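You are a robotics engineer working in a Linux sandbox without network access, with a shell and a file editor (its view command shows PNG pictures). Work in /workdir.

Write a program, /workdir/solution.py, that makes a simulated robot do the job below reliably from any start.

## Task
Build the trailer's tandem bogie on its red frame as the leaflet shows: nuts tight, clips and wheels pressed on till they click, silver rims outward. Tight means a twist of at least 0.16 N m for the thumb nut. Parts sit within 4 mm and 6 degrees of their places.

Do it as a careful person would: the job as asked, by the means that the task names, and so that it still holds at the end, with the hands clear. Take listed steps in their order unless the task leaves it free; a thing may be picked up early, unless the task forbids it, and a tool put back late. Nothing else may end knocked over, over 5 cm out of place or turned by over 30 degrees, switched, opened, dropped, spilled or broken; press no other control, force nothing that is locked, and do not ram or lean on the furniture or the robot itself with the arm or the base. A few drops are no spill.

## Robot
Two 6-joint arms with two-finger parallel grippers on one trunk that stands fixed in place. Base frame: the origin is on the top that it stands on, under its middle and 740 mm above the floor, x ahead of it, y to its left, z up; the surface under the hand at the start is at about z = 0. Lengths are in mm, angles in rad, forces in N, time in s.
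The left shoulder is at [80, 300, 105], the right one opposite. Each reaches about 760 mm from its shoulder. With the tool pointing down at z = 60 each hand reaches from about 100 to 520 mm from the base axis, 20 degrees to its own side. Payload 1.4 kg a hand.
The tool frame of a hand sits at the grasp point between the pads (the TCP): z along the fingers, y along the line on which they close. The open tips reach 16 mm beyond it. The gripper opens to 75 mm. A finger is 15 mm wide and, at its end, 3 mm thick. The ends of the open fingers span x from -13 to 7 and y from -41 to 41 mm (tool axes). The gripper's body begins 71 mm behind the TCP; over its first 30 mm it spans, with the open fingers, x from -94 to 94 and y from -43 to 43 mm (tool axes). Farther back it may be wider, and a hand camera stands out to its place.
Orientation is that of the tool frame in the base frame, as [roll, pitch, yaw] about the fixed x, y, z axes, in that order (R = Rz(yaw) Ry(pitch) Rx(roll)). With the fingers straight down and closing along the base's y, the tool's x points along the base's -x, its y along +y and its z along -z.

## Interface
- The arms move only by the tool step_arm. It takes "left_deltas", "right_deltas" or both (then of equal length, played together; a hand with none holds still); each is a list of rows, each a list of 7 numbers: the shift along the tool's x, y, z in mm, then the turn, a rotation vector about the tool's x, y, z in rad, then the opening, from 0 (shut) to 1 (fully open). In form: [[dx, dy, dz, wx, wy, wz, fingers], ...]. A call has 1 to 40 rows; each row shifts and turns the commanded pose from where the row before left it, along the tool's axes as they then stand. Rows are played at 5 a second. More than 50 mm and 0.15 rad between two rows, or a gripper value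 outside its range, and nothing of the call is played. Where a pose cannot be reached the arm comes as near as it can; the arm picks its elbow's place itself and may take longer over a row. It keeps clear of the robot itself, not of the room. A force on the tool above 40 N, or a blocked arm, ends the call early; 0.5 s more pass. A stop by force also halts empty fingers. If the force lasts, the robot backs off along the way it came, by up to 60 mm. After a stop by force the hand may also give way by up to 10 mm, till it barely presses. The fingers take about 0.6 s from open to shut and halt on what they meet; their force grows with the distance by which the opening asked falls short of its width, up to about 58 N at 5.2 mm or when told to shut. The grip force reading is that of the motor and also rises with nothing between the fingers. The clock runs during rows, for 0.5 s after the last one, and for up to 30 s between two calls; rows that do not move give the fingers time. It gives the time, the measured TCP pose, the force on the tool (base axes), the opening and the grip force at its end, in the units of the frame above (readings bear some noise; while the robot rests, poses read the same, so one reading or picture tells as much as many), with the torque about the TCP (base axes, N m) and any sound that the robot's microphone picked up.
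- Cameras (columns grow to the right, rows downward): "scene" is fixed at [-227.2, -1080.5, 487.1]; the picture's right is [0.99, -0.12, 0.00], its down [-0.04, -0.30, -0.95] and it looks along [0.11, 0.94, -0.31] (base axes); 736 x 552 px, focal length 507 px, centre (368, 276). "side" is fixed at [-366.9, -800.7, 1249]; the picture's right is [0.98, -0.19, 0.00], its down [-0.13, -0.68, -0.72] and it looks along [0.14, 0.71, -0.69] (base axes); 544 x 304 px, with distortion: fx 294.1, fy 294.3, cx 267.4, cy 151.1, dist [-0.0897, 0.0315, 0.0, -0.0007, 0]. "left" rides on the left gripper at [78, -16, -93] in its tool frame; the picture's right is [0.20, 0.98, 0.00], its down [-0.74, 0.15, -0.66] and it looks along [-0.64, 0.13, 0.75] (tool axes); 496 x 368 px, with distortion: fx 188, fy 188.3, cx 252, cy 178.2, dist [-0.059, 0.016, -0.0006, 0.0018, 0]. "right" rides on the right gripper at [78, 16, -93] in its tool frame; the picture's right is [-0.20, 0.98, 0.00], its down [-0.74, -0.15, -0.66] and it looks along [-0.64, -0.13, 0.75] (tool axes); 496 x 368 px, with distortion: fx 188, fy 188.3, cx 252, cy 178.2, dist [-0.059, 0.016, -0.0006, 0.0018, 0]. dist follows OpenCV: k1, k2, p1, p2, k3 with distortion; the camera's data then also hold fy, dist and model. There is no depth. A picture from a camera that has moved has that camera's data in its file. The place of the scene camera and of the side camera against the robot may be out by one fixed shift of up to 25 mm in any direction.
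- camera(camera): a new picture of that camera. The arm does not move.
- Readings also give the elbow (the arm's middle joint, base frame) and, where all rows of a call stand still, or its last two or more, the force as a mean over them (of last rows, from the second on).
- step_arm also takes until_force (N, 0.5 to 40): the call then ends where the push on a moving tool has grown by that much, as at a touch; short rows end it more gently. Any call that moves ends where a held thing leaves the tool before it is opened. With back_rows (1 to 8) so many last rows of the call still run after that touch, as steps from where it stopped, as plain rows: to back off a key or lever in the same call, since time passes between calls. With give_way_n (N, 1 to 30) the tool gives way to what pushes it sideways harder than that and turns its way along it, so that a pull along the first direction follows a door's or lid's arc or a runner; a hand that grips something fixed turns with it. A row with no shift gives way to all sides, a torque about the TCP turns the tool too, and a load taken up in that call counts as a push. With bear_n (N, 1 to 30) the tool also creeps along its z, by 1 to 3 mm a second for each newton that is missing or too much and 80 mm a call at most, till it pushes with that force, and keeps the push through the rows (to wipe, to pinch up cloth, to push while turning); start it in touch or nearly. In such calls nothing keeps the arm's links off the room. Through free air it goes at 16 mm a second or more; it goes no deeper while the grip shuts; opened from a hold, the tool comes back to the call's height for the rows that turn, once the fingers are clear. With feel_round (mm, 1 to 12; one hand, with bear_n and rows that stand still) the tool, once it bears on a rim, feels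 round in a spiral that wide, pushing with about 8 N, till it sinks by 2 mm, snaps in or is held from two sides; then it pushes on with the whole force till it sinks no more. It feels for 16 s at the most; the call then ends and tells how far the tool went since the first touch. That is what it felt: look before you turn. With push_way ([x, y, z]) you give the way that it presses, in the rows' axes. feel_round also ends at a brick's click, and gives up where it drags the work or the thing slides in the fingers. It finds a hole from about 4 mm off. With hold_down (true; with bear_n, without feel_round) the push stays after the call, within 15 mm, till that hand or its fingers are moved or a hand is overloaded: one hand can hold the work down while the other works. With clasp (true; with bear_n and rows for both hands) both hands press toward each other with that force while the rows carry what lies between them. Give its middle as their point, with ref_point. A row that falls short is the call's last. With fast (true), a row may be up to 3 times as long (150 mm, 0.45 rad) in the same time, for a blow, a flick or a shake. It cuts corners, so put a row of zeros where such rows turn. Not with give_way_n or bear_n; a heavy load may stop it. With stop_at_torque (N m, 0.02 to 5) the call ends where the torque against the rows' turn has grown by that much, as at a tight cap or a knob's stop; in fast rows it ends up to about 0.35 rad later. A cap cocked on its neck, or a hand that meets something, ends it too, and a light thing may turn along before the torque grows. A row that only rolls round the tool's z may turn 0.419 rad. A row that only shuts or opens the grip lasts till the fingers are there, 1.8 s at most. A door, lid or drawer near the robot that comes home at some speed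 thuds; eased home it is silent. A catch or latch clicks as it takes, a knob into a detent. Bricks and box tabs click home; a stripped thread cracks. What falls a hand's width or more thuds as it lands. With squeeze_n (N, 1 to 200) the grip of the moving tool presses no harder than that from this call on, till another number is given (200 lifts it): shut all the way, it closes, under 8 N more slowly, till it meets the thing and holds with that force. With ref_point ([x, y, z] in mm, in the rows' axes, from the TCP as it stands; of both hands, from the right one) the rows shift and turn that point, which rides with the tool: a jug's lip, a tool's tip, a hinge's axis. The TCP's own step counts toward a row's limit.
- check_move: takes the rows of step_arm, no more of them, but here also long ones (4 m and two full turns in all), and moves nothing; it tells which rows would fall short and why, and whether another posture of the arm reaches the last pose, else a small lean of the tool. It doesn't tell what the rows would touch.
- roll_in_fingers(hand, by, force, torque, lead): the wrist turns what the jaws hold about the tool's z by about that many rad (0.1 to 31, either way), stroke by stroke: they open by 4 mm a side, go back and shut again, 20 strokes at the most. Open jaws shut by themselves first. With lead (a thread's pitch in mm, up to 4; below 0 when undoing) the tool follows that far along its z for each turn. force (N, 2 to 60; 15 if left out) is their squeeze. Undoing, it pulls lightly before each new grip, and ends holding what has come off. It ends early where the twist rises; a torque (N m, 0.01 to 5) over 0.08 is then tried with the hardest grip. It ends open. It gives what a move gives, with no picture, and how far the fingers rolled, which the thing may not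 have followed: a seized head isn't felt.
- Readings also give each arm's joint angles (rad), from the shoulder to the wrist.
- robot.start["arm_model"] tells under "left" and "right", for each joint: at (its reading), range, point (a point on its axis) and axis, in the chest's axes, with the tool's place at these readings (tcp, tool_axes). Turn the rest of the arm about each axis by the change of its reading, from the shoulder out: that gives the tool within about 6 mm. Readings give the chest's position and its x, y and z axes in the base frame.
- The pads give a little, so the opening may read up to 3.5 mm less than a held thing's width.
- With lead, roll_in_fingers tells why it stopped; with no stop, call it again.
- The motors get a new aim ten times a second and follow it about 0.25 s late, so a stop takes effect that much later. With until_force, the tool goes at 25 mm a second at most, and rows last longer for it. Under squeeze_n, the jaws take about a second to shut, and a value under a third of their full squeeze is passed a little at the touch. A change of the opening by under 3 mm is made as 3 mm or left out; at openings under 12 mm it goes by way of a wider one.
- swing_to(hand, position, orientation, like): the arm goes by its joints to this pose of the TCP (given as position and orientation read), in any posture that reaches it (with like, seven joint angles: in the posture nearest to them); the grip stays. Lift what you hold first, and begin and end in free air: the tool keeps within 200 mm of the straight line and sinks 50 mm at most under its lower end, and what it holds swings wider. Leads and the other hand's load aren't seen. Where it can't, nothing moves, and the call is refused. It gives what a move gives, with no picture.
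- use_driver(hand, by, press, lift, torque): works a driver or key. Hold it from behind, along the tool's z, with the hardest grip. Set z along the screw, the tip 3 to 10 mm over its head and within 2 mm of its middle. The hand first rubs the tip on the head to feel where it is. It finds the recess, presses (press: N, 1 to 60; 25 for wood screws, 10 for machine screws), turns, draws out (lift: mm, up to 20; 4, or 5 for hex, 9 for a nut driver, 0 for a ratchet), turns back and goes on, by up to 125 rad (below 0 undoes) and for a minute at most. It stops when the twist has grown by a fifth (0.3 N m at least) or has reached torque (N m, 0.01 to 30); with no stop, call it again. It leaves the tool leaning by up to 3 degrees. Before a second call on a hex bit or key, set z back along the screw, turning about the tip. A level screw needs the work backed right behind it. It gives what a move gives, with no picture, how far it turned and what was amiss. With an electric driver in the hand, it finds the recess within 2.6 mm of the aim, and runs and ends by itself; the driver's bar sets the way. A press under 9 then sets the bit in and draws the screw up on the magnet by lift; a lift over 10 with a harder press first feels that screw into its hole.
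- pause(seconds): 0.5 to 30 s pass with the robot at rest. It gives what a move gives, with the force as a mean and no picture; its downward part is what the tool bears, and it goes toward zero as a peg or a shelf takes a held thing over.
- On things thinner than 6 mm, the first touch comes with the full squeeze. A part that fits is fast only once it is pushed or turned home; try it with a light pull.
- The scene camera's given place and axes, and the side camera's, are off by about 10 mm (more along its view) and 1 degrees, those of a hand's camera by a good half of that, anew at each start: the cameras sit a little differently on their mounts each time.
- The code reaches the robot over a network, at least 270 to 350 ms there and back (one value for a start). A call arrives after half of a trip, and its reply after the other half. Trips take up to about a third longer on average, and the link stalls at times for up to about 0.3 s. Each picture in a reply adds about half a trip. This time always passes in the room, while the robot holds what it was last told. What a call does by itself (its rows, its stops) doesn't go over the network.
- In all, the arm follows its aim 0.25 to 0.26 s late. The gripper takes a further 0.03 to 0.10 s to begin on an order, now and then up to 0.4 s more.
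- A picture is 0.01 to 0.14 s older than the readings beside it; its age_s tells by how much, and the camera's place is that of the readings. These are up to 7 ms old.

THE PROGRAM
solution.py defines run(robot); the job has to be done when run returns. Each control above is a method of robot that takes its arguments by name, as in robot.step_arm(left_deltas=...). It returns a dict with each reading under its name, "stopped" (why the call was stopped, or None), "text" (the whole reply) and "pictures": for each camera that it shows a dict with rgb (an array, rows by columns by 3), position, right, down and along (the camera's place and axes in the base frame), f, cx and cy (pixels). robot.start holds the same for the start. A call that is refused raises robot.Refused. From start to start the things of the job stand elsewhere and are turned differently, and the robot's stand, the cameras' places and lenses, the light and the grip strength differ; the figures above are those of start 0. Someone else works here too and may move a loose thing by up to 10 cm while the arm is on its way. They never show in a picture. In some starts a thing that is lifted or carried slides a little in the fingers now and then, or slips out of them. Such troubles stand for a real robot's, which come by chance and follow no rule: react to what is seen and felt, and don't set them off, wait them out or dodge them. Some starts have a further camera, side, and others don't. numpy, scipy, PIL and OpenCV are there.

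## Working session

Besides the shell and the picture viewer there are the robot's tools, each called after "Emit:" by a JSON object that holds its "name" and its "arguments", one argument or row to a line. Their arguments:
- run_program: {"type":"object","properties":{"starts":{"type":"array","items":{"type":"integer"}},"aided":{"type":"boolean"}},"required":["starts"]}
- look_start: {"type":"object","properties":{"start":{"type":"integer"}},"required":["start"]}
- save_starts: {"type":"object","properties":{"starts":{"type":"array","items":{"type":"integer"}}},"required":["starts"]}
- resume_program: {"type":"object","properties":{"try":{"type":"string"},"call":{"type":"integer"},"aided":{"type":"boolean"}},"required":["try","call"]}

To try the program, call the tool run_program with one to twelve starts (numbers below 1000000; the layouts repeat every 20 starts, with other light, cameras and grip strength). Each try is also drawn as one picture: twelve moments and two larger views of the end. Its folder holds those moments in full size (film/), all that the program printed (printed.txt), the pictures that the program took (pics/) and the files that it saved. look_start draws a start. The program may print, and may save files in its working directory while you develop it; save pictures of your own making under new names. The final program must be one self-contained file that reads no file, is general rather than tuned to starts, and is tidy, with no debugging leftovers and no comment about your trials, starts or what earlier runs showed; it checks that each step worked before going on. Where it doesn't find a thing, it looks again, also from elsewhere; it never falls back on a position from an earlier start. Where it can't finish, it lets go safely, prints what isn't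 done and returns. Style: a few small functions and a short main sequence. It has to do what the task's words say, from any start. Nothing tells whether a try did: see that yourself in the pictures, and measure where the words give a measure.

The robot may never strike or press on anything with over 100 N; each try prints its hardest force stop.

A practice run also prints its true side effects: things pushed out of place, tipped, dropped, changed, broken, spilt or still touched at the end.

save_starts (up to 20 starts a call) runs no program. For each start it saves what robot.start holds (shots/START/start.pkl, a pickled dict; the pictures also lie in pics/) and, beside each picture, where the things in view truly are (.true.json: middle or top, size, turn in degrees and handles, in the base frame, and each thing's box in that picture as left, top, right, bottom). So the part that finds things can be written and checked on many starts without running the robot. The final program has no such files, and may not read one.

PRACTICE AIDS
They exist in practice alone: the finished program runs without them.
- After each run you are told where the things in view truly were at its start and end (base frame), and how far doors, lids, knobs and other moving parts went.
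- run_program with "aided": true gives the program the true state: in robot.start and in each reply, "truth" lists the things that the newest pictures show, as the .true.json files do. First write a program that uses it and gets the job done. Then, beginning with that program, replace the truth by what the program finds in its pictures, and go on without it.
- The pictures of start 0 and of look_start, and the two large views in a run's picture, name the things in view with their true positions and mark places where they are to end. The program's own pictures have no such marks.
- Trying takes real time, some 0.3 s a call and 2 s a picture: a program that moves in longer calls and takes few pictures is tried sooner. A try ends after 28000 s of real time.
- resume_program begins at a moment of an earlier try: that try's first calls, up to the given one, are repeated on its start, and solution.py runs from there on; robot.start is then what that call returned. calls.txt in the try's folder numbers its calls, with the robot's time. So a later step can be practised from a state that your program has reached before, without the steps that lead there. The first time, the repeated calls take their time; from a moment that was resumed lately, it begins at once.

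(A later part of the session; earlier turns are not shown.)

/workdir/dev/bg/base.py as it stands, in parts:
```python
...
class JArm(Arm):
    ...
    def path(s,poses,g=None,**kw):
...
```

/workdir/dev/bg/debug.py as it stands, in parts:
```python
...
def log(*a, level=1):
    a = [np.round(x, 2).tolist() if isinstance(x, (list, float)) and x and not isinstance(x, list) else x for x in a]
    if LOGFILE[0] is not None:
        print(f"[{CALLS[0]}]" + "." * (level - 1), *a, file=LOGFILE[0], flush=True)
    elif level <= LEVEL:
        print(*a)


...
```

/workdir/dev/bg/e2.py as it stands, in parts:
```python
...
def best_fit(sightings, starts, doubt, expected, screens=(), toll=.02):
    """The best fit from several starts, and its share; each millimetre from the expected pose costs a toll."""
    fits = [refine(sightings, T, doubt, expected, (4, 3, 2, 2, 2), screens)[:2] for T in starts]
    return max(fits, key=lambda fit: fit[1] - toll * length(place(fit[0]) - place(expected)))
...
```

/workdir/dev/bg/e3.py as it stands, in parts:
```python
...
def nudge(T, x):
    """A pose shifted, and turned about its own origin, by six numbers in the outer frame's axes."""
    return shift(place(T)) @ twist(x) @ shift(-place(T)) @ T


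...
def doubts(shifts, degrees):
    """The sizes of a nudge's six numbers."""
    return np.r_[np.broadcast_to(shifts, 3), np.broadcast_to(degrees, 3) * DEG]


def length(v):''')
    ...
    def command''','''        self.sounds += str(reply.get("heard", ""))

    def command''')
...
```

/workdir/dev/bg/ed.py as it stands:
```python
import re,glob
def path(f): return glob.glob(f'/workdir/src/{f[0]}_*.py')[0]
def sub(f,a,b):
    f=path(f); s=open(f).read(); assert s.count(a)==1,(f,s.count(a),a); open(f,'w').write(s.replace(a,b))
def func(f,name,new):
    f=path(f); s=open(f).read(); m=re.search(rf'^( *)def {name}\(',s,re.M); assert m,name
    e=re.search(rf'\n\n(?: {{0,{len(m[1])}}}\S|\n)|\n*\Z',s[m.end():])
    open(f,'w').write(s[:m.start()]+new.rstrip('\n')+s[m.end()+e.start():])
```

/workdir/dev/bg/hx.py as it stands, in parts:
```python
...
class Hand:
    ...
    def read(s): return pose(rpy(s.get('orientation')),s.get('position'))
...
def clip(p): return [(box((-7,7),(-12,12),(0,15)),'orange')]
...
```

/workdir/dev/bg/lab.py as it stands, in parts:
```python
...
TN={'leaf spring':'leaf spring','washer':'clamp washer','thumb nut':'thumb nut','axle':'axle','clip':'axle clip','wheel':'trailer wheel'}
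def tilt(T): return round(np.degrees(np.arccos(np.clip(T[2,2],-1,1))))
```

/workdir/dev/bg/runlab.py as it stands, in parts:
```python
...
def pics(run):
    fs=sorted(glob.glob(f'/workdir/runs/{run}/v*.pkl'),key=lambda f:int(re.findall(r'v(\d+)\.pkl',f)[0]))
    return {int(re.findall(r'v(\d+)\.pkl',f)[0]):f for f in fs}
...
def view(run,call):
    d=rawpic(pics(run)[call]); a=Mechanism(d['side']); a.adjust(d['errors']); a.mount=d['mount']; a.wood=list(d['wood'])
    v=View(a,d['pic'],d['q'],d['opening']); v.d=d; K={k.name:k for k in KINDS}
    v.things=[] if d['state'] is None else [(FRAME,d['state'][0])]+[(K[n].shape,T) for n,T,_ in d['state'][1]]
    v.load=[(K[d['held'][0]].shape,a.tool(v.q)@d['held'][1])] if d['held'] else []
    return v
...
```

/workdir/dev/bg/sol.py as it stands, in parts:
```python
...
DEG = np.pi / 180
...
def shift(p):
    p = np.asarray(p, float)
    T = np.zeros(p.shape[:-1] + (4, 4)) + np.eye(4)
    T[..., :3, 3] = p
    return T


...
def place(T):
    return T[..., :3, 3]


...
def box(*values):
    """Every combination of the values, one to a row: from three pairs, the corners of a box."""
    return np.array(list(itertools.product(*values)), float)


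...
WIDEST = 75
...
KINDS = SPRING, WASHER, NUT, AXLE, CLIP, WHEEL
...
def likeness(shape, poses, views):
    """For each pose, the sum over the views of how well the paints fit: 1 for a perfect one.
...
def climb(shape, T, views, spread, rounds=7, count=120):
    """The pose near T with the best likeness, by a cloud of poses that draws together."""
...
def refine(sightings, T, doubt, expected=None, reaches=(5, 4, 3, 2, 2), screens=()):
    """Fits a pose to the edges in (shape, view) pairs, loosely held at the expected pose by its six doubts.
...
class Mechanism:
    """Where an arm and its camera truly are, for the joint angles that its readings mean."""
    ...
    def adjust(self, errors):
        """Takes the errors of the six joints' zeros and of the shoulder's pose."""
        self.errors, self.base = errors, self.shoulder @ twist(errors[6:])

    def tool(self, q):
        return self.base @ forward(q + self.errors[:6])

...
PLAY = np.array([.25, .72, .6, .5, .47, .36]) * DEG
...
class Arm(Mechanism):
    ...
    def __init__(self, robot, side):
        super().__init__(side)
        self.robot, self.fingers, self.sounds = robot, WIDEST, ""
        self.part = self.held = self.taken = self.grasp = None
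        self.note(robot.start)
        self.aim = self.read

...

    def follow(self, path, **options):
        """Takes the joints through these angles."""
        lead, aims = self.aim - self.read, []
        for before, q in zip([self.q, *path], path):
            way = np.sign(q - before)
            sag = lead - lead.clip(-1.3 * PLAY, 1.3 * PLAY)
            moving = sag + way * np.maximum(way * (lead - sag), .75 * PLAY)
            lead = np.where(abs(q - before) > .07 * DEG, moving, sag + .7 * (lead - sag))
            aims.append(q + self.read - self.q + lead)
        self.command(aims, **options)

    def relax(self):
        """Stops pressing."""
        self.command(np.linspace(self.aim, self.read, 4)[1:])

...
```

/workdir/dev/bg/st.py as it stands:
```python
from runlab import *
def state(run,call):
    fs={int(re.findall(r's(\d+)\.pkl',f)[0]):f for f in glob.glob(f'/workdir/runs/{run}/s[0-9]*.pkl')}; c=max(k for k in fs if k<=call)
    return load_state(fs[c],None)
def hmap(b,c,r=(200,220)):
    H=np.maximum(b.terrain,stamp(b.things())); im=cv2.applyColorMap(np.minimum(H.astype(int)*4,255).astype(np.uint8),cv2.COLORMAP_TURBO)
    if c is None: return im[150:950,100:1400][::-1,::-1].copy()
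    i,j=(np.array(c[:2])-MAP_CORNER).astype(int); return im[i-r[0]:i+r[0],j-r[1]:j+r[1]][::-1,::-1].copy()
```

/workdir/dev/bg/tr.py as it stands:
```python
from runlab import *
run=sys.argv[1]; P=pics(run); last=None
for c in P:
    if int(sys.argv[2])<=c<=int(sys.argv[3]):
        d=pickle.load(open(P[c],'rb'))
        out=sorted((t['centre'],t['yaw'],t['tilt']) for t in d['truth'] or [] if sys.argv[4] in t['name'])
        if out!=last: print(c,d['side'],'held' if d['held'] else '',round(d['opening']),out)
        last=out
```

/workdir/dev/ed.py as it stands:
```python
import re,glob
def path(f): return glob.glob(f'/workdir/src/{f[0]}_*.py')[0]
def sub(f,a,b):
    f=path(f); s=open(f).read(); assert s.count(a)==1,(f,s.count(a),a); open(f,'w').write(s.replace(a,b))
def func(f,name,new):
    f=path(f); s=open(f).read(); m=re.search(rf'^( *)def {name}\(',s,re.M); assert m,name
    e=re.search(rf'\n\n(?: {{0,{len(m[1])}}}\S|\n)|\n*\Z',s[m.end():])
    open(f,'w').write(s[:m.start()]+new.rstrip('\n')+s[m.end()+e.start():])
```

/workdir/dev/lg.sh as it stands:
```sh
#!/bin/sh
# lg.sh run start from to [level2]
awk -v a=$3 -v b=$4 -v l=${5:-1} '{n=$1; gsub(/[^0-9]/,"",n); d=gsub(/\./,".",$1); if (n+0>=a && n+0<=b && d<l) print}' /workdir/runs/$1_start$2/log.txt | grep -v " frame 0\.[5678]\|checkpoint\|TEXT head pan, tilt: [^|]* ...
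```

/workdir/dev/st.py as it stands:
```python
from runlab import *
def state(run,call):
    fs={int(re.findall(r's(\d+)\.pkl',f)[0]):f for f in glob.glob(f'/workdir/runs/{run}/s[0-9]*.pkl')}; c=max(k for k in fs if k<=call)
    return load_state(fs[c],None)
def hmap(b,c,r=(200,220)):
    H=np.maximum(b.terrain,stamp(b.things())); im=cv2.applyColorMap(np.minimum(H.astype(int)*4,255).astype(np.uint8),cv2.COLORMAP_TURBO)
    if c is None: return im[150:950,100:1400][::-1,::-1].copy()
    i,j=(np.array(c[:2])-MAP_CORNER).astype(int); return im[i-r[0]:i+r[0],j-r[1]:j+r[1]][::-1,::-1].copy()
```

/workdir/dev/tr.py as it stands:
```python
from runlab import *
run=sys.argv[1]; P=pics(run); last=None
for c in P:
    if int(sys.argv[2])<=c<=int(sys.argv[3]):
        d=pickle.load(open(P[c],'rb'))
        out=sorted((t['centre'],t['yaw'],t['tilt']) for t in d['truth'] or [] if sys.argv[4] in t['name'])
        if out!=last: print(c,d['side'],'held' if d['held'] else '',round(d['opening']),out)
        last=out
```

```bash
cd /workdir/dev; W=200 ./lg.sh 041 20 1010 1500 | grep -v "choose\|route\|hover\|inspect\|gripped\|cheapest" | head -60; python tr.py 041_start20 1200 1500 '' | tail -4 | cut -c1-900; ls ../runs/041_start20 | grep -v pkl
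```

```text
[1012] led in wheel 2 0 21.3 [-1.5 21.3 -0. ] [-2.1, 4.3, 1.0] (333.7,71.2,89.7 yaw -178 z [0.2, 0.01, -0.98])
[1026] led in wheel 2 4.4 23.2 [-1.5 23.2 -1.1] [3.0, -0.3, 2.3] (333.7,71.2,89.7 yaw -178 z [0.2, 0.01, -0.98])
[1041] led in wheel 2 -4.4 -0.5 [0. -0.5 -0. ] [-2.3, 4.6, -2.7] (333.7,71.2,89.7 yaw -178 z [0.2, 0.01, -0.98])
[1056] pinched 25 55.9 
[1057] pinched 25 55.9 
[1058] TEXT heard: snap
[1058] pinched 35 55.6 snap
[1061] SEATED wheel 2 (0.54, [0.0, 0.0, -2.0]) (0.28, [-0.0, 6.0, -1.0])
[1067] shine 0.42 1.42 (243.1,-168.6,49.8 yaw 162 z [-0.31, -0.95, 0.0])
[1072] shine 0.0 3.33 (255.9,-128.1,40.7 yaw -21 z [-0.3, -0.8, 0.52])
[1078] shine 0.36 0.6 (257.8,-122.6,40.3 yaw 170 z [-0.18, -0.96, 0.22])
[1094] load 0.67 [-1.9 0.3 0.5] [-0.9 0.8 0.1] 25.5
[1114] led in wheel 0 0 0.7 [-0.1 -0.7 -0.4] [0.4, -1.3, 0.1] (354.0,-73.4,94.7 yaw -178 z [0.19, -0.01, -0.98])
[1128] TEXT heard: snap
[1128] pinched 25 55.4 snap
[1131] SEATED wheel 0 (0.69, [0.0, -0.0, -1.0]) (0.43, [0.0, -5.0, -0.0])
[1144] FORCED DROP (385.6,-310.5,47.7 yaw -115 z [0.83, 0.0, 0.55])
[1144] TROUBLE the wheel isn't where it was
[1154] shine 1.53 0 (354.5,-288.1,14.2 yaw 124 z [-0.0, 0.0, 1.0])
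[1154] searched wheel [('(354.5,-288.1,14.2 yaw 124 z [-0.0, 0.0, 1.0])', np.float64(0.83))]
[1158] shine 0.8 1.53 (354.7,-287.9,14.2 yaw 123 z [0.0, 0.0, 1.0])
[1158] tipping 5.4 7 (387.8,-304.6,21.2 yaw 153 z [-0.0, -0.0, -1.0]) (466.0,-280.0,94.7 yaw 180 z [0.99, 0.0, -0.1])
[1176] wedged 74.4
[1187] shine 0.46 1.4 (467.2,-281.5,42.7 yaw -91 z [-1.0, 0.01, 0.0])
[1195] drop 20.9 32.2 (270.0,-290.0,43.0 yaw 0 z [0.0, -1.0, 0.0]) 0
[1200] load 0.47 [0.5 -0.5 -2.8] [1.4 -0. 0.5] 26.0
[1211] led in wheel 1 0 39.2 [2.1 -36.6 0.9] [-1.2, -5.2, 8.1] (228.0,-78.0,88.1 yaw -177 z [0.17, 0.03, -0.99])
[1224] led in wheel 1 2.2 37.6 [1.2 -35. 1.4] [-3.7, -5.2, 19.8] (228.0,-78.0,88.1 yaw -177 z [0.17, 0.03, -0.99])
[1246] led in wheel 1 -2.2 23.0 [1.7 -20.4 -0.2] [0.1, -5.9, 0.5] (228.0,-78.0,88.1 yaw -177 z [0.17, 0.03, -0.99])
[1268] load 0.53 [-0.4 -0.5 1.1] [0.1 -0.2 0.3] 25.7
[1284] led in wheel 1 0 30.2 [2.3 -27.6 0.8] [-0.8, -4.1, 7.4] (227.9,-82.0,87.8 yaw -177 z [0.16, 0.03, -0.99])
[1306] led in wheel 1 4.4 28.3 [1.2 -25.7 0.6] [-1.4, -8.4, 20.6] (227.9,-82.0,87.8 yaw -177 z [0.16, 0.03, -0.99])
[1328] led in wheel 1 -4.4 21.1 [0.6 -18.6 -0.5] [0.3, -1.5, -0.6] (227.9,-82.0,87.8 yaw -177 z [0.16, 0.03, -0.99])
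[1348] led in wheel 1 2j 20.5 [0.9 -17.9 1.7] [-0.1, -4.6, 15.3] (227.9,-82.0,87.8 yaw -177 z [0.16, 0.03, -0.99])
[1365] led in wheel 1 (-0-2j) 20.9 [0.7 -18.3 0.2] [1.5, -3.7, 0.6] (227.9,-82.0,87.8 yaw -177 z [0.16, 0.03, -0.99])
[1391] load 0.58 [0.2 0.1 0.1] [-0.6 0.6 -0.1] 25.5
[1410] led in wheel 1 0 24.7 [1.5 -22.1 -0.1] [-0.1, -3.3, 2.6] (228.0,-77.3,89.1 yaw -177 z [0.17, 0.02, -0.98])
[1440] led in wheel 1 (3+2j) 3.2 [0.7 -0.6 0.4] [-2.7, -7.0, 0.4] (228.0,-77.3,89.1 yaw -177 z [0.17, 0.02, -0.98])
[1457] pinched 25 57.5 
[1458] pinched 25 57.5 
[1459] pinched 35 57.2 
[1460] pinched 35 56.9 
[1461] pinched 45 56.7 
[1462] TEXT heard: pop, snap
[1462] pinched 45 56.2 pop, snap
[1465] SEATED wheel 1 (0.57, [0.0, -1.0, -1.0]) (0.52, [1.0, -6.0, -1.0])
[1467] rim 0 0.4
[1467] rim 1 0.4
[1470] rim 2 0.4
[1470] rim 3 0.4
1268 right held 26 [([242.0, 67.0, 57.0], 11.0, 90), ([243.0, 27.0, 60.0], 92.0, 0), ([244.0, -5.0, 57.0], 91.0, 0), ([247.0, -111.0, 61.0], -2.0, 91), ([295.0, 28.0, 51.0], 92.0, 0), ([295.0, 28.0, 65.0], 32.0, 0), ([295.0, 29.0, 56.0], -82.0, 0), ([296.0, -6.0, 35.0], -89.0, 0), ([297.0, -40.0, 51.0], 91.0, 0), ([297.0, -40.0, 65.0], -76.0, 0), ([297.0, -39.0, 56.0], 9.0, 0), ([345.0, 69.0, 57.0], -178.0, 90), ([347.0, -3.0, 57.0], -88.0, 0), ([347.0, 30.0, 60.0], 92.0, 0), ([349.0, -38.0, 60.0], 89.0, 0), ([350.0, -75.0, 57.0], 2.0, 90)]
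1391 right held 26 [([242.0, 67.0, 57.0], 11.0, 90), ([243.0, 27.0, 60.0], 92.0, 0), ([244.0, -120.0, 59.0], 2.0, 90), ([244.0, -5.0, 57.0], 91.0, 0), ([295.0, 28.0, 51.0], 92.0, 0), ([295.0, 28.0, 65.0], 32.0, 0), ([295.0, 29.0, 56.0], -82.0, 0), ([296.0, -6.0, 35.0], -89.0, 0), ([297.0, -40.0, 51.0], 91.0, 0), ([297.0, -40.0, 65.0], -76.0, 0), ([297.0, -39.0, 56.0], 9.0, 0), ([345.0, 69.0, 57.0], -178.0, 90), ([347.0, -3.0, 57.0], -88.0, 0), ([347.0, 30.0, 60.0], 92.0, 0), ([349.0, -38.0, 60.0], 89.0, 0), ([350.0, -75.0, 57.0], 2.0, 90)]
1445 right  75 [([241.0, 67.0, 57.0], 5.0, 90), ([243.0, 27.0, 60.0], 92.0, 0), ([244.0, -5.0, 57.0], 92.0, 0), ([247.0, -81.0, 57.0], 6.0, 89), ([295.0, 28.0, 65.0], 32.0, 0), ([295.0, 29.0, 51.0], 92.0, 0), ([295.0, 29.0, 56.0], -82.0, 0), ([296.0, -6.0, 35.0], -89.0, 0), ([297.0, -40.0, 65.0], -76.0, 0), ([297.0, -39.0, 51.0], 91.0, 0), ([297.0, -39.0, 56.0], 9.0, 0), ([345.0, 69.0, 57.0], -178.0, 90), ([347.0, -3.0, 57.0], -88.0, 0), ([347.0, 30.0, 60.0], 92.0, 0), ([349.0, -75.0, 57.0], 2.0, 90), ([349.0, -38.0, 60.0], 89.0, 0)]
1465 right  75 [([242.0, 63.0, 57.0], 45.0, 91), ([243.0, 27.0, 60.0], 92.0, 0), ([244.0, -9.0, 57.0], 92.0, 1), ([246.0, -81.0, 58.0], 4.0, 89), ([295.0, 28.0, 65.0], 32.0, 0), ([295.0, 29.0, 51.0], 92.0, 0), ([295.0, 29.0, 56.0], -82.0, 0), ([296.0, -6.0, 35.0], -89.0, 0), ([297.0, -40.0, 51.0], 92.0, 0), ([297.0, -40.0, 65.0], -76.0, 0), ([297.0, -39.0, 56.0], 10.0, 0), ([345.0, 70.0, 57.0], -178.0, 90), ([347.0, 30.0, 60.0], 92.0, 0), ([348.0, -2.0, 57.0], -88.0, 0), ([349.0, -38.0, 60.0], 90.0, 0), ([350.0, -74.0, 57.0], 2.0, 90)]
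calls.txt
film
film.png
log.txt
pics
printed.txt
solution.py
```

```bash
cd /workdir/dev; W=190 ./lg.sh 041 34 1090 1480 | grep -v "route\|cheapest\|press [0-9]" | cut -c1-170 | head -60; python tr.py 041_start34 1090 1480 clip | cut -c1-200 | grep held | tail
```

```text
[1092] inspect clip left (343.4,300.2,5.2 yaw -39 z [0.0, -0.0, 1.0]) 0.76 [-1.3 1.4 -1.1]
[1092] choose clip [[11.3, 7.2, 2.6, 2.1], [5.7, 5.1, 2.0, 1.6], [5.7, 4.9, 1.7, 1.6], [10.3, 9.9, 7.1, 6.1]] stops 0 [0. 0. 0. 0.] 0 2
[1094] hover clip 0.79 [-1.2 0. -0.1] [0. -0.1 0.5] (347.4,297.0,17.1 yaw 141 z [-0.27, 0.22, -0.94])
[1101] gripped 1.7 23.2 [-1.4 0. 1.3]
[1104] load 0.83 [3.6 0.1 -2.2] [-0. -3.7 0. ] 23.2
[1104] frame 0.43 [4.5 0.9 -0.2] [0.1 1. -0.1]
[1111] sought [np.float64(0.64), np.float64(0.64), np.float64(0.64), np.float64(0.64)] [1.7 0.9 -0.7] [-0. -0.2 0.1]
[1111] TROUBLE the frame may have moved
[1118] load 0.91 [1.9 -0. -3. ] [0. -2.1 -0. ] 23.2
[1131] led in clip 2 0 1.0 [0.7 -0.4 1. ] [-0.1, 0.6, 1.2] (222.4,-70.7,71.7 yaw -0 z [0.44, -0.01, -0.9])
[1149] TEXT heard: snap
[1149] pressed [1.3 -3. -2.4] snap
[1151] SEATED clip 2 (0.6, [-0.0, 1.0, -1.0]) (0.31, [0.0, -0.0, 5.0])
[1151] choose clip [[6.6, 4.8, 5.4], [6.3, 4.6, 5.4], [11.8, 11.3, 13.0]] stops 0 [0. 0. 0.] 1 1
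[1158] inspect clip left (484.6,301.2,14.3 yaw -107 z [-0.96, 0.22, 0.15]) 0.4 [5.1 18.4 -5.3]
[1158] TROUBLE the clip isn't where it was
[1159] choose clip [[6.3, 4.5, 5.1], [11.5, 11.0, 12.7]] stops 0 [0. 0. 0.] 0 1
[1165] hover clip 0.74 [-0.2 0.1 0.1] [0.1 0.1 0.9] (453.8,491.5,20.8 yaw -89 z [-0.0, 0.0, -1.0])
[1172] gripped -0.9 23.2 [1.6 0. -0.4]
[1176] load 0.76 [0.2 0.1 -1.9] [-0. -3.2 -0. ] 23.2
[1188] led in clip 1 0 0.2 [0.1 0. 0.2] [1.8, 0.6, 1.5] (163.3,32.7,71.0 yaw 180 z [-0.04, 0.0, -1.0])
[1203] TEXT heard: snap
[1203] pressed [0. -0.8 2. ] snap
[1205] SEATED clip 1 (0.82, [1.0, -0.0, 0.0]) (0.56, [-1.0, -0.0, 5.0])
[1205] choose clip [[9.9, 12.7]] stops 0 [0. 0.] 0 0
[1209] inspect clip left (564.0,339.6,9.3 yaw 41 z [-0.0, 0.0, 1.0]) 0.77 [-1. 0.1 3.1]
[1209] choose clip [[9.5, 12.3]] stops 0 [0. 0.] 0 0
[1213] hover clip 0.67 [-0.5 0.6 -0.2] [0. 0.1 0.5] (561.6,337.6,22.0 yaw -139 z [0.26, 0.23, -0.94])
[1219] gripped -0.1 23.2 [0.4 0. -0.2]
[1224] load 0.71 [2.9 0.2 -3.6] [0. -3.8 0. ] 23.2
[1234] led in clip 0 0 1.1 [-0.6 0.2 1.1] [-0.9, 1.2, 3.2] (160.1,-71.8,71.9 yaw 180 z [0.29, -0.0, -0.96])
[1253] TEXT heard: snap
[1253] pressed [0.3 0.5 1.9] snap
[1255] SEATED clip 0 (0.82, [-0.0, -0.0, -0.0]) (0.39, [0.0, 0.0, 6.0])
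[1263] searched clip [('(489.9,301.6,5.4 yaw -111 z [0.0, -0.0, 1.0])', np.float64(0.52))]
[1263] choose clip [[5.2]] stops 0 [0.] 0 3
[1267] inspect clip left (489.0,302.1,8.1 yaw -111 z [-0.0, 0.0, 1.0]) 0.65 [-0.9 0.5 2.6]
[1267] choose clip [[5.2]] stops 0 [0.] 0 3
[1272] hover clip 0.64 [-0.1 0.8 -0.1] [-0.1 -0. -0.8] (487.2,297.4,20.0 yaw 69 z [0.12, 0.32, -0.94])
[1278] gripped 0.0 23.2 [-0. 0. 0.]
[1283] load 0.54 [2.1 0. 1.9] [-0. -4.3 0. ] 22.9
[1294] led in clip 3 0 8.5 [0.7 2.2 8.5] [-3.1, 2.3, 9.1] (222.3,33.6,71.0 yaw -1 z [0.41, -0.0, -0.91])
[1305] led in clip 3 2.2 7.6 [-0.2 1.6 7.6] [-5.0, 5.0, 7.6] (222.3,33.6,71.0 yaw -1 z [0.41, -0.0, -0.91])
[1317] led in clip 3 -2.2 8.4 [0.1 0.7 8.4] [-3.4, 1.8, 8.3] (222.3,33.6,71.0 yaw -1 z [0.41, -0.0, -0.91])
[1323] load 0.6 [-0.4 -0.1 -0.2] [-0. -3.1 0.1] 22.9
[1331] led in clip 3 0 8.2 [0.1 2.7 8.2] [-5.5, 4.7, 9.4] (222.4,33.7,71.3 yaw -1 z [0.46, -0.01, -0.89])
[1345] led in clip 3 4.4 6.8 [0.7 0.9 6.8] [-5.0, 1.7, 8.5] (222.4,33.7,71.3 yaw -1 z [0.46, -0.01, -0.89])
[1361] led in clip 3 -4.4 8.1 [0.2 0.8 8.1] [-4.3, 7.5, 6.0] (222.4,33.7,71.3 yaw -1 z [0.46, -0.01, -0.89])
[1374] led in clip 3 2j 8.5 [0.5 1.3 8.5] [-3.2, 3.0, 5.9] (222.4,33.7,71.3 yaw -1 z [0.46, -0.01, -0.89])
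[1389] led in clip 3 (-0-2j) 8.3 [0.7 2.9 8.3] [-5.5, 2.1, 9.6] (222.4,33.7,71.3 yaw -1 z [0.46, -0.01, -0.89])
[1395] load 0.85 [7.5 0. -0. ] [-0. -2. 0.] 22.9
[1397] load 0.66 [5. -0.2 -6.3] [0.1 1.2 0. ] 22.9
[1399] load 0.72 [7.9 0. 0.5] [-0. -0.5 0.1] 22.9
[1408] led in clip 3 0 20.4 [0.8 -0.6 20.4] [-0.1, 1.6, 7.1] (207.1,33.3,56.5 yaw -1 z [0.48, -0.01, -0.88])
[1418] led in clip 3 (3+2j) 20.1 [1.5 -0.4 20.1] [-0.9, 3.5, 8.8] (207.1,33.3,56.5 yaw -1 z [0.48, -0.01, -0.88])
[1428] led in clip 3 (3-2j) 20.2 [0.8 -0.6 20.2] [-0.3, 0.5, 9.0] (207.1,33.3,56.5 yaw -1 z [0.48, -0.01, -0.88])
[1438] led in clip 3 (-3+2j) 20.0 [0.9 -1.7 20. ] [-1.3, -1.7, 7.1] (207.1,33.3,56.5 yaw -1 z [0.48, -0.01, -0.88])
[1448] led in clip 3 (-3-2j) 20.0 [0.5 -1.7 20. ] [-0.8, 2.0, 5.3] (207.1,33.3,56.5 yaw -1 z [0.48, -0.01, -0.88])
[1459] led in clip 3 6.6 20.3 [0.9 1.1 20.3] [-3.3, 5.0, 12.8] (207.1,33.3,56.5 yaw -1 z [0.48, -0.01, -0.88])
[1471] led in clip 3 -6.6 19.4 [1. -1.7 19.4] [-2.2, -2.4, 9.5] (207.1,33.3,56.5 yaw -1 z [0.48, -0.01, -0.88])
1107 left held 23 [([198.0, 3.0, 133.0], -92.0, 35), ([497.0, 294.0, 7.0], -114.0, 90), ([572.0, 330.0, 7.0], 41.0, 0)]
1109 left held 23 [([202.0, -18.0, 135.0], 43.0, 21), ([497.0, 294.0, 7.0], -114.0, 90), ([572.0, 330.0, 7.0], 41.0, 0)]
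1111 left held 23 [([122.0, 24.0, 104.0], -32.0, 65), ([497.0, 294.0, 7.0], -114.0, 90), ([572.0, 330.0, 7.0], 41.0, 0)]
1118 left held 23 [([230.0, -76.0, 79.0], 178.0, 4), ([497.0, 294.0, 7.0], -114.0, 90), ([572.0, 330.0, 7.0], 41.0, 0)]
1176 left held 23 [([165.0, 31.0, 80.0], 179.0, 0), ([231.0, -74.0, 60.0], 178.0, 0), ([497.0, 294.0, 7.0], -114.0, 90)]
1283 left held 23 [([166.0, 30.0, 60.0], 179.0, 0), ([231.0, -74.0, 60.0], 178.0, 0), ([232.0, 29.0, 80.0], -24.0, 90)]
1323 left held 23 [([166.0, 30.0, 60.0], 179.0, 0), ([230.0, -75.0, 60.0], 177.0, 0), ([230.0, 29.0, 80.0], -2.0, 86)]
1395 left held 23 [([166.0, 30.0, 60.0], 179.0, 0), ([230.0, -75.0, 60.0], 177.0, 0), ([232.0, 29.0, 79.0], -4.0, 83)]
1397 left held 23 [([166.0, 30.0, 60.0], 179.0, 0), ([225.0, 29.0, 77.0], -2.0, 81), ([230.0, -75.0, 60.0], 177.0, 0)]
1399 left held 23 [([166.0, 30.0, 60.0], 179.0, 0), ([222.0, 29.0, 69.0], -3.0, 82), ([230.0, -75.0, 61.0], 177.0, 0)]
```

```bash
cd /workdir/dev; W=190 ./lg.sh 041 31 128 215 | grep -v "route" | cut -c1-170 | head -24;  W=190 ./lg.sh 041 28 925 985 | grep -v "route" | cut -c1-170 | head -20; W=190 ./lg.sh 041 25 808 850 | cut -c1-190 | head -14
```

```text
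[128] SEATED leaf spring 0 (0.56, [-1.0, 1.0, 1.0]) (0.36, [-0.0, -0.0, 5.0])
[128] choose leaf spring [[23.5]] stops 372 [0.] 0 1
[132] inspect leaf spring left (429.9,302.8,7.0 yaw 179 z [-0.89, -0.45, -0.0]) 0.69 [-1.6 0.8 0.4]
[132] choose leaf spring [[23.5]] stops 372 [0.] 0 1
[135] hover leaf spring 0.72 [-0.6 0.7 -0.1] [0.2 -0.2 -0.2] (391.7,342.1,17.4 yaw -153 z [0.57, 0.29, -0.77])
[142] TROUBLE the fingers met something
[144] choose leaf spring [[31.6]] stops 372 [0.] 0 1
[148] inspect leaf spring left (435.0,303.4,6.8 yaw -154 z [-0.92, -0.39, -0.0]) 0.67 [5.7 -0. -0.1]
[148] choose leaf spring [[31.5]] stops 372 [0.] 0 1
[152] hover leaf spring 0.71 [-0.6 0.7 0. ] [0.2 -0.2 -0.4] (399.5,345.2,17.3 yaw -157 z [0.59, 0.25, -0.77])
[158] TROUBLE the fingers met something
[160] choose leaf spring [[37.7]] stops 372 [0.] 0 1
[164] inspect leaf spring left (440.0,303.5,6.2 yaw 54 z [-0.94, -0.34, 0.0]) 0.73 [5.6 -0.6 -0.6]
[164] choose leaf spring [[38.2]] stops 399 [0.] 0 1
[166] hover leaf spring 0.72 [-0.1 0.6 0.6] [0.1 -0.2 -0.4] (407.2,347.4,16.7 yaw -160 z [0.61, 0.22, -0.77])
[171] TROUBLE the fingers met something
[173] choose leaf spring [[37.8]] stops 399 [0.] 0 1
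[177] inspect leaf spring left (445.1,304.3,7.9 yaw 104 z [-0.97, -0.25, 0.0]) 0.68 [5.2 0.2 1.1]
[177] choose leaf spring [[39.9]] stops 399 [0.] 0 1
[179] hover leaf spring 0.79 [0.4 0.3 -0.9] [-0.6 0.1 0.3] (449.1,308.5,19.6 yaw -75 z [0.04, -0.17, -0.98])
[186] TROUBLE the fingers met something
[188] choose leaf spring [[32.4]] stops 399 [0.] 0 1
[192] inspect leaf spring left (445.0,304.6,7.7 yaw -66 z [-0.97, -0.26, 0.0]) 0.66 [-0.5 0. 0.7]
[192] choose leaf spring [[32.7]] stops 399 [0.] 0 1
[925] led in clip 2 0 0.5 [0.9 1.1 0.5] [2.9, -2.9, 3.6] (384.5,25.0,72.7 yaw 176 z [0.2, -0.02, -0.98])
[927] cheapest left 0.2 (388.8,22.9,90.6 yaw 150 z [0.19, -0.11, -0.97])
[939] TROUBLE the fingers met something
[941] cheapest left 0.6 (389.4,24.9,90.6 yaw 180 z [0.22, 0.0, -0.97])
[953] TROUBLE the fingers met something
[955] cheapest left 0.9 (388.0,22.6,90.6 yaw 120 z [0.11, -0.19, -0.97])
[968] TROUBLE the fingers met something
[970] cheapest left 2.0 (388.2,24.3,90.8 yaw 165 z [0.28, -0.08, -0.96])
[985] press 22 [0.2 0.9 2.6] [2.5, -2.5, 5.0]
[808] TEXT heard: snap
[808] pressed [0.1 -0.7 1.9] snap
[810] SEATED clip 3 (0.81, [1.0, -0.0, 0.0]) (0.51, [1.0, 1.0, 6.0])
[810] choose clip [[43.3]] stops 720 [0.] 0 0
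[815] inspect clip left (141.5,348.6,4.2 yaw -158 z [0.0, 0.0, 1.0]) 0.79 [-0.9 -0.6 0.7]
[815] choose clip [[45.0]] stops 720 [0.] 0 0
[817] hover clip 0.83 [-1. 1.1 -0.1] [0.1 0. 0.4] (147.9,351.2,15.1 yaw -158 z [-0.46, -0.19, -0.87])
[820] TEXT left hand out of reach, approached as far as the arm can: row 1 (row 1: the arm would meet the robot's body; short by 7.0 mm and 0.0 rad)
[821] resync [0.1 -0.4 0.2] 20.73
[821] TROUBLE the arm fell short
[823] choose clip [[53.9]] stops 720 [0.] 0 0
[829] inspect clip left (140.9,348.8,7.6 yaw 22 z [-0.14, 0.0, -0.99]) 0.64 [0.4 -1. 3.5]
[829] choose clip [[60.0]] stops 720 [0.] 0 0
[829] slanted 46.9 Grip(width=np.float64(29.0), mounts=False, slant=np.float64(0.2617993877991494))
```

```bash
cd /workdir/dev; W=150 ./lg.sh 041 28 927 990 3 | grep -v "route" | cut -c1-130 | head -64 | tail -50; python tr.py 041_start28 925 1000 clip | cut -c1-200; cat bg/c0.txt bg/c1.txt
```

```text
[927] cheapest left 0.2 (388.8,22.9,90.6 yaw 150 z [0.19, -0.11, -0.97])
[935]. settle 5 [0.1 0.3 -0.5] [0.2 0.2 0. ]
[936].. creep 15.3 [-0.5 0.9 0. ] [4.1, -2.4, 1.6]
[937].. creep 17.2 [-0.4 0.2 0. ] [2.8, -3.1, 1.4]
[938].. creep 17.8 [-0.5 2.2 0. ] [-5.4, 4.8, -2.3]
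[939].. creep 15.4 [1.2 0.3 0. ] [-1.7, 2.4, -0.6]
[939] TROUBLE the fingers met something
[941] cheapest left 0.6 (389.4,24.9,90.6 yaw 180 z [0.22, 0.0, -0.97])
[949]. settle 5 [1.1 -1.3 2.4] [-0.3 -0.5 -0.1]
[950].. creep 11.2 [-0.9 2. 0. ] [1.4, -1.4, 0.3]
[951].. creep 12.2 [-0.3 0.9 0. ] [5.1, -4.6, 1.8]
[952].. creep 11.8 [-0.3 1.1 0. ] [-1.3, 0.9, -1.0]
[953].. creep 11.0 [-0.9 1.5 0. ] [-3.9, 3.0, -0.3]
[953] TROUBLE the fingers met something
[955] cheapest left 0.9 (388.0,22.6,90.6 yaw 120 z [0.11, -0.19, -0.97])
[963]. settle 5 [-0.6 0.2 1.1] [-0.1 -0. 0.1]
[964].. creep 23.2 [1.5 0.7 0. ] [1.7, -2.2, 1.5]
[965].. creep 17.1 [-0.2 1. 0. ] [5.5, -3.6, 1.6]
[966].. creep 18.8 [0.2 1.2 0. ] [3.9, -3.1, 2.2]
[967].. creep 19.6 [-0.5 0.9 0. ] [-5.7, 5.0, -3.5]
[968].. creep 17.0 [0.2 0.1 0. ] [-5.0, 5.3, -2.5]
[968] TROUBLE the fingers met something
[970] cheapest left 2.0 (388.2,24.3,90.8 yaw 165 z [0.28, -0.08, -0.96])
[978]. settle 5 [-1.1 1.1 -1. ] [0.2 0.1 0.1]
[979].. creep 18.4 [-0.1 -0.1 0. ] [-1.1, 0.8, -1.4]
[980].. creep 13.8 [-1. 0.8 0. ] [3.5, -3.3, 0.3]
[981].. creep 8.6 [0.1 0.5 0. ] [2.5, -2.6, 1.0]
[982].. creep 3.3 [-0.4 0.7 0. ] [3.7, -3.3, 2.3]
[983].. creep 2.9 [-0.2 0.7 0. ] [2.5, -3.2, 4.2]
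[984].. creep 2.7 [0.1 0.9 0. ] [3.1, -3.1, 4.9]
[985].. creep 2.6 [0.1 1. 0. ] [2.5, -2.5, 5.0]
[985] press 22 [0.2 0.9 2.6] [2.5, -2.5, 5.0]
[986] TEXT heard: snap
[986] pressed [-0.3 0.8 3.4] snap
[988] SEATED clip 2 (0.86, [0.0, 0.0, -0.0]) (0.36, [-0.0, 0.0, 6.0])
[988] choose clip [[8.8, 9.3, 2.2], [18.9, 17.3, 5.8], [60.0, 60.0, 60.0]] stops 0 [0. 0. 0.] 1 3
930 left  0 [([296.0, 33.0, 7.0], -16.0, 0), ([401.0, 226.0, 7.0], 93.0, 0), ([421.0, -201.0, 7.0], 146.0, 0)]
```

```bash
cd /workdir/runs; for r in 040_* 041_*; do echo -n "$r: "; grep "settle" $r/log.txt | awk '{n++; s+=$3; if($3==5)k++} END{printf "%d %.1f %.2f; ",n,s/n,k/n}'; done; echo; sed -n '930,941p' 041_start28/calls.txt | cut -c1-300; grep -n "resync" 041_start28/log.txt | cut -c1-100 | head -20
```

```text
040_start1: 119 2.2 0.18; 040_start10: 106 1.9 0.12; 040_start13: 92 1.8 0.12; 040_start16: 114 2.3 0.18; 040_start18: 86 1.9 0.12; 040_start19: 114 1.9 0.18; 040_start3: 126 2.2 0.21; 040_start4: 89 1.8 0.13; 040_start6: 123 1.9 0.15; 040_start7: 118 2.2 0.18; 041_start20: 129 2.6 0.23; 041_start22: 27 1.2 0.07; 041_start25: 118 2.2 0.24; 041_start28: 148 2.7 0.32; 041_start29: 114 1.8 0.12; 041_start31: 159 1.9 0.18; 041_start32: 107 2.1 0.21; 041_start34: 134 2.3 0.25; 041_start35: 115 2.1 0.17; 041_start37: 113 2.7 0.34; 
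930 1666.0 s step_arm
931 1667.0 s step_arm
932 1668.2 s step_arm
933 1669.2 s step_arm
934 1670.2 s step_arm
935 1671.3 s step_arm
936 1672.5 s step_arm
937 1673.7 s step_arm
938 1674.7 s step_arm
939 1676.1 s step_arm
940 1677.6 s step_arm
941 1680.3 s step_arm
234:[296] resync [0. 0. 0.] 20.44
369:[517] resync [-0.2  0.3 -0. ] 11.59
380:[536] resync [ 0.  -0.  -0.1] 12.39
517:[808] resync [0.1 0.  0.1] 23.87
521:[815] resync [0.  0.1 0.1] 16.92
756:[1080] resync [0.5 0.1 1.4] 28.11
968:[1355] resync [ 0.  -0.3  1.4] 33.66
971:[1357] resync [0.9 0.1 1.8] 34.09
```

```bash
cd /workdir/runs; python - <<'E'
import re,glob
for r in sorted(glob.glob('04[01]_*')):
    L=[(int(m[1]),float(m[2])) for l in open(r+'/log.txt') if (m:=re.match(r'\[(\d+)\]\.\. creep ([-\d.]+)',l))]
    txt=open(r+'/log.txt').read().split('\n'); back=[]
    for i,(a,b) in enumerate(zip(txt,txt[1:])):
        m=re.match(r'\[(\d+)\]\.\. creep ([-\d.]+)',a); n=re.match(r'\[(\d+)\]\.\. creep ([-\d.]+)',b)
        if m and n and float(n[2])>float(m[2])+.8 and float(m[2])>.7: back.append((int(n[1]),float(m[2]),float(n[2])))
    print(r,len(L),back[:9])
E
grep -A12 "^\[96[0-3]\]" 041_start28/log.txt | head -5; cat ../dev/bg/c?.txt
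```

```text
040_start1 390 []
040_start10 367 [(219, 1.1, 2.0), (1191, 9.3, 19.1)]
040_start13 259 []
040_start16 327 []
040_start18 219 []
040_start19 355 []
040_start3 409 []
040_start4 247 [(69, 1.1, 23.6)]
040_start6 365 [(218, 1.1, 2.5), (331, 1.5, 2.6)]
040_start7 408 [(757, 1.6, 2.7)]
041_start20 522 [(381, 0.8, 1.8), (1372, 0.8, 12.2)]
041_start22 112 []
041_start25 359 []
041_start28 520 [(559, 1.7, 4.1), (937, 15.3, 17.2), (951, 11.2, 12.2), (966, 17.1, 18.8), (1074, 2.4, 3.3), (1218, 7.4, 9.3), (1231, 9.1, 13.3), (1232, 13.3, 16.6), (1243, 11.7, 17.2)]
041_start29 327 []
041_start31 498 []
041_start32 330 []
041_start34 480 []
041_start35 371 []
041_start37 337 [(92, 1.9, 3.5)]
[963]. settle 5 [-0.6  0.2  1.1] [-0.1 -0.   0.1]
[964].. creep 23.2 [1.5 0.7 0. ] [1.7, -2.2, 1.5]
[965].. creep 17.1 [-0.2  1.   0. ] [5.5, -3.6, 1.6]
[966].. creep 18.8 [0.2 1.2 0. ] [3.9, -3.1, 2.2]
[967].. creep 19.6 [-0.5  0.9  0. ] [-5.7, 5.0, -3.5]
```

```bash
cd /workdir/dev; cat > lead.py <<'E'
from st import *
run=sys.argv[1]
fs=sorted(int(re.findall(r's(\d+)\.pkl',f)[0]) for f in glob.glob(f'/workdir/runs/{run}/s[0-9]*.pkl'))
for c in fs:
    b=state(run,c); b=b[0] if isinstance(b,tuple) else b
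    print(c,*[((a.aim-a.read)/DEG).round(1) for a in b.arms])
E
OMP_NUM_THREADS=1 python lead.py 041_start28 | awk 'NR%2==1' | head -30; W=250 ./lg.sh 041 28 294 297
```

```text
47 [-0.1 -0.1  0.5  0.1 -0.3 -0.7] [-0.6  0.6  0.4 -0.1  0.1  0.4]
129 [ 0.  0. -0. -0.  0.  0.] [-0.1 -0.   0.7  0.1 -0.4 -0.2]
169 [-0.   0.3 -0.7  0.6 -0.   0. ] [-0.1 -0.   0.7  0.1 -0.4 -0.2]
288 [ 0.6 -0.1  0.6  0.  -0.2 -0.3] [ 0.1  0.1  0.1 -0.  -0.1  0.2]
297 [ 0.   0.1 -0.   0.   0.   0. ] [-0.7 -0.6  0.6  0.5  0.1 -0.8]
359 [-0.3 -0.2  0.3  0.2  0.  -0. ] [-0.7 -0.6  0.6  0.5  0.1 -0.8]
540 [-1.2 -0.7  0.5  0.4 -0.8 -0.4] [ 0.   0.9 -0.8  0.4  0.   0.1]
612 [-0.4  0.2 -0.1  0.1 -0.3  0. ] [-0.2  0.3  0.5  0.4  0.5  0.8]
853 [-1.7 -0.7  0.3  0.3 -1.  -1.6] [-0.  -0.   0.1 -0.1 -0.1 -0. ]
886 [-1.7 -0.7  0.3  0.3 -1.  -1.6] [ 0.   0.  -0.2  0.1  0.1  0.1]
927 [-0.2  1.  -0.5  0.4  0.1  0. ] [-1.1 -0.8  1.4 -0.3 -0.5 -1.3]
955 [-0.2  1.3 -1.6  1.2 -0.  -0. ] [-1.1 -0.8  1.4 -0.3 -0.5 -1.3]
988 [-0.2  1.2 -1.6  1.1 -0.   0.1] [-1.1 -0.8  1.4 -0.3 -0.5 -1.3]
1034 [-2.  -0.7  0.1  0.9 -1.  -1.5] [ 0.1  0.4 -1.   0.8  0.   0.1]
1082 [-2.  -0.7  0.1  0.9 -1.  -1.5] [ 0.   1.2 -1.7  1.1  0.1  0. ]
1134 [-2.  -0.7  0.1  0.9 -1.  -1.5] [-0.1  0.  -0.4  0.3  0.   0. ]
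1185 [-0.1  0.5 -1.6  0.7  0.2  0.1] [-0.4  0.8 -0.1  0.5 -0.2 -0.3]
1359 [-0.   0.9 -1.1  0.8  0.1 -0. ] [-0.4  0.8 -0.1  0.5 -0.2 -0.3]
1422 [ 0.1 -0.3  0.4  0.5  0.1 -0.1] [ 0.   1.4 -2.2  1.5  0.1  0.1]
1490 [ 0.1  0.4 -0.2  0.1 -0.  -0.1] [-0.5  0.2 -0.1  0.3  0.4  0.3]
1546 [-0.1  1.1 -1.4  0.7  0.  -0.1] [-0.5  0.2 -0.1  0.3  0.4  0.3]
1622 [ 0.1  0.1 -0.1  0.1 -0.1 -0. ] [ 0.1  0.3 -0.2  0.4 -0.1  0.6]
1643 [-0.3 -0.7  0.4  0.7 -0.7 -1.3] [-0.1 -1.   0.4  0.3  0.2 -1. ]
[295] TEXT left hand out of reach, approached as far as the arm can: row 12 (row 12: the arm would meet the robot's body; short by 2.0 mm and 0.105 rad)
[296] resync [0. 0. 0.] 20.44
[296] TROUBLE the arm fell short
[297] choose washer [[2.7]] stops 0 [0.] 0 1
```

```bash
cd /workdir/dev; cat > p3.py <<'E'
from ed import *
sub('g','''        self.robot, self.fingers, self.sounds = robot, WIDEST, ""
''','''        self.robot, self.fingers, self.sounds, self.play = robot, WIDEST, "", PLAY
''')
func('g','follow','''    def follow(self, path, **options):
        """Takes the joints through these angles, and learns their play from those that end on the move."""
        lead, aims = self.aim - self.read, []
        for before, q in zip([self.q, *path], path):
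            way = np.sign(q - before)
            sag = lead - lead.clip(-1.3 * self.play, 1.3 * self.play)
            moving = sag + way * np.maximum(way * (lead - sag), .75 * self.play)
            lead = np.where(abs(q - before) > .07 * DEG, moving, sag + .7 * (lead - sag))
            aims.append(q + self.read - self.q + lead)
        self.command(aims, **options)
        play = (way * (self.aim - self.read)).clip(0, 3 * PLAY)
        self.play = self.play + .08 * (play - self.play) * (way * (self.q - before) > .6 * DEG)
        log("play", self.side, (self.play / DEG).round(2).tolist(), np.where(way * (self.q - before) > .6 * DEG, way * (self.aim - self.read) / DEG, np.nan).round(2).tolist(), way, level=4)  #D
''')
E
python p3.py; sleep 420; cat bg/c?.txt
```

```text
040_start1 100 s leaf 2/2 q0.63 wash 2/2 q0.64 thum 2/2 q0.71 axle 2/2 q0.67 clip 4/4 q0.73 whee 4/4 q0.67
040_start13 107 s leaf 1/2 q0.70 wash 2/2 q0.67 thum 1/2 q0.73 axle 2/2 q0.55 clip 4/4 q0.58 whee 4/4 q0.57
040_start18 104 s leaf 2/2 q0.52 wash 2/2 q0.62 thum 2/2 q0.63 axle 2/2 q0.57 clip 4/4 q0.52 whee 4/4 q0.61
040_start3 104 s leaf 2/2 q0.67 wash 2/2 q0.70 thum 2/2 q0.80 axle 2/2 q0.62 clip 3/4 q0.57 whee 4/4 q0.66
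040_start6 109 s leaf 2/2 q0.56 wash 2/2 q0.70 thum 2/2 q0.73 axle 2/2 q0.66 clip 4/4 q0.70 whee 4/4 q0.67
040_start10 104 s leaf 2/2 q0.70 wash 2/2 q0.65 thum 2/2 q0.69 axle 2/2 q0.67 clip 4/4 q0.67 whee 4/4 q0.63
040_start16 108 s leaf 2/2 q0.56 wash 2/2 q0.66 thum 2/2 q0.68 axle 2/2 q0.67 clip 4/4 q0.54 whee 4/4 q0.65
040_start19 104 s leaf 2/2 q0.68 wash 2/2 q0.74 thum 2/2 q0.79 axle 2/2 q0.69 clip 4/4 q0.72 whee 4/4 q0.72
040_start4 106 s leaf 2/2 q0.69 wash 2/2 q0.66 thum 2/2 q0.74 axle 2/2 q0.67 clip 3/4 q0.73 whee 4/4 q0.70
```

```bash
cd /workdir/dev; cat > hset.py <<'E'
from runlab import *
def cases(runs):
    out=[]
    for run in runs:
        P=pics(run)
        if not os.path.exists(f'/workdir/runs/{run}/log.txt'): continue
        for l in open(f'/workdir/runs/{run}/log.txt'):
            m=re.match(r'\[(\d+)\] load ([\d.]+)',l)
            if not m or int(m[1]) not in P: continue
            d=pickle.load(open(P[int(m[1])],'rb'))
            if d['truth'] is None or not d['held'] or d['held'][0] not in('washer','thumb nut','clip'): continue
            a=Mechanism(d['side']); a.adjust(d['errors']); T=a.tool(d['q'])@d['held'][1]
            tr=[t for t in d['truth'] if t['name']==TN[d['held'][0]] and length(np.array(t['centre'])-place(T))<25]
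            if tr: out.append((run,int(m[1]),d['held'][0],min(tr,key=lambda t:length(np.array(t['centre'])-place(T)))['tilt'],tilt(T)))
    return out
C=cases([r for r in sorted(os.listdir('/workdir/runs')) if r[:3] in sys.argv[1:]]); pickle.dump(C,open('hset.pkl','wb'))
print(len(C),[c for c in C if min(abs(c[3]-c[4]),abs(180-c[3]-c[4]) if c[2]!='clip' else 999)>20])
E
OMP_NUM_THREADS=1 python hset.py 034 040 041
cat > htest.py <<'E'
from runlab import *
K={k.name:k for k in KINDS}; C=pickle.load(open('hset.pkl','rb')); out=[]
def rate(shape,T,own,tool):
    T,share,_=refine([(shape,own)],T,doubts((3,.3,3),(.5,8,.5)),reaches=(4,3,2,2,2))
    return T,share,likeness(shape,T[None],[own])[0]
for run,c,name,tt,pt in C[int(sys.argv[1])::2]:
    v=view(run,c); kind=K[name]; shape=kind.shape; own=copy(v); own.pose=v.arm.mount; held=v.d['held'][1]; tool=v.arm.tool(v.q); near=np.arange(-6,7,3)
    starts=[climb(shape,held,[own],doubts((3,.2,2),(.1,7,.1))),*shift(box(near,[0],near))@held]
    T,share=best_fit([(shape,own)],starts,doubts((3,.3,3),(.5,3,.5)),held,toll=.02)
    rows=[(0,tilt(tool@T),share,likeness(shape,T[None],[own])[0],length(place(T)-place(held)))]
    for a in np.arange(30,180 if kind.round else 360,30):
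        S=nudge(T,np.r_[0,0,0,0,a*DEG,0])
        st=[climb(shape,S,[own],doubts((3,.2,3),(.1,10,.1)),5,64),*shift(box((-3,0,3),[0],(-3,0,3)))@S]
        A,s=best_fit([(shape,own)],st,doubts((3,.3,3),(.5,8,.5)),S,toll=.01)
        rows.append((a,tilt(tool@A),s,likeness(shape,A[None],[own])[0],length(place(A)-place(held))))
    out.append((run,c,name,tt,np.array(rows)))
pickle.dump(out,open(f'hres{sys.argv[1]}.pkl','wb'))
E
sleep 400; cat bg/c?.txt | tail -n 30 | grep 041
```

```text
228 [('034_start15', 497, 'thumb nut', 37, 0), ('041_start22', 268, 'washer', 89, 180), ('041_start25', 867, 'clip', 9, 180), ('041_start34', 416, 'washer', 49, 0), ('041_start34', 468, 'washer', 44, 1), ('041_start34', 549, 'washer', 87, 0), ('041_start34', 1283, 'clip', 90, 0), ('041_start34', 1323, 'clip', 86, 0), ('041_start34', 1395, 'clip', 83, 0), ('041_start34', 1397, 'clip', 81, 0), ('041_start34', 1399, 'clip', 82, 0)]
041_start20 111 s leaf 2/2 q0.60 wash 2/2 q0.52 thum 2/2 q0.76 axle 2/2 q0.69 clip 4/4 q0.50 whee 4/4 q0.62
041_start25 118 s leaf 2/2 q0.58 wash 2/2 q0.55 thum 2/2 q0.67 axle 2/2 q0.68 clip 4/4 q0.66 whee 4/4 q0.70
041_start29 110 s leaf 2/2 q0.73 wash 2/2 q0.73 thum 2/2 q0.72 axle 2/2 q0.67 clip 4/4 q0.69 whee 4/4 q0.69
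041_start32 103 s leaf 2/2 q0.68 wash 2/2 q0.69 thum 2/2 q0.76 axle 2/2 q0.68 clip 4/4 q0.67 whee 4/4 q0.65
041_start22 108 s leaf 2/2 q0.55 wash 2/2 q0.57 thum 2/2 q0.71 axle 2/2 q0.64 clip 2/2 q0.54 whee 4/4 q0.60
041_start28 117 s leaf 2/2 q0.73 wash 2/2 q0.73 thum 2/2 q0.61 axle 2/2 q0.67 clip 3/4 q0.67 whee 4/4 q0.70
041_start31 111 s leaf 0/2 q0.00 wash 1/2 q0.76 thum 1/2 q0.80 axle 2/2 q0.70 clip 2/4 q0.76 whee 4/4 q0.72
```

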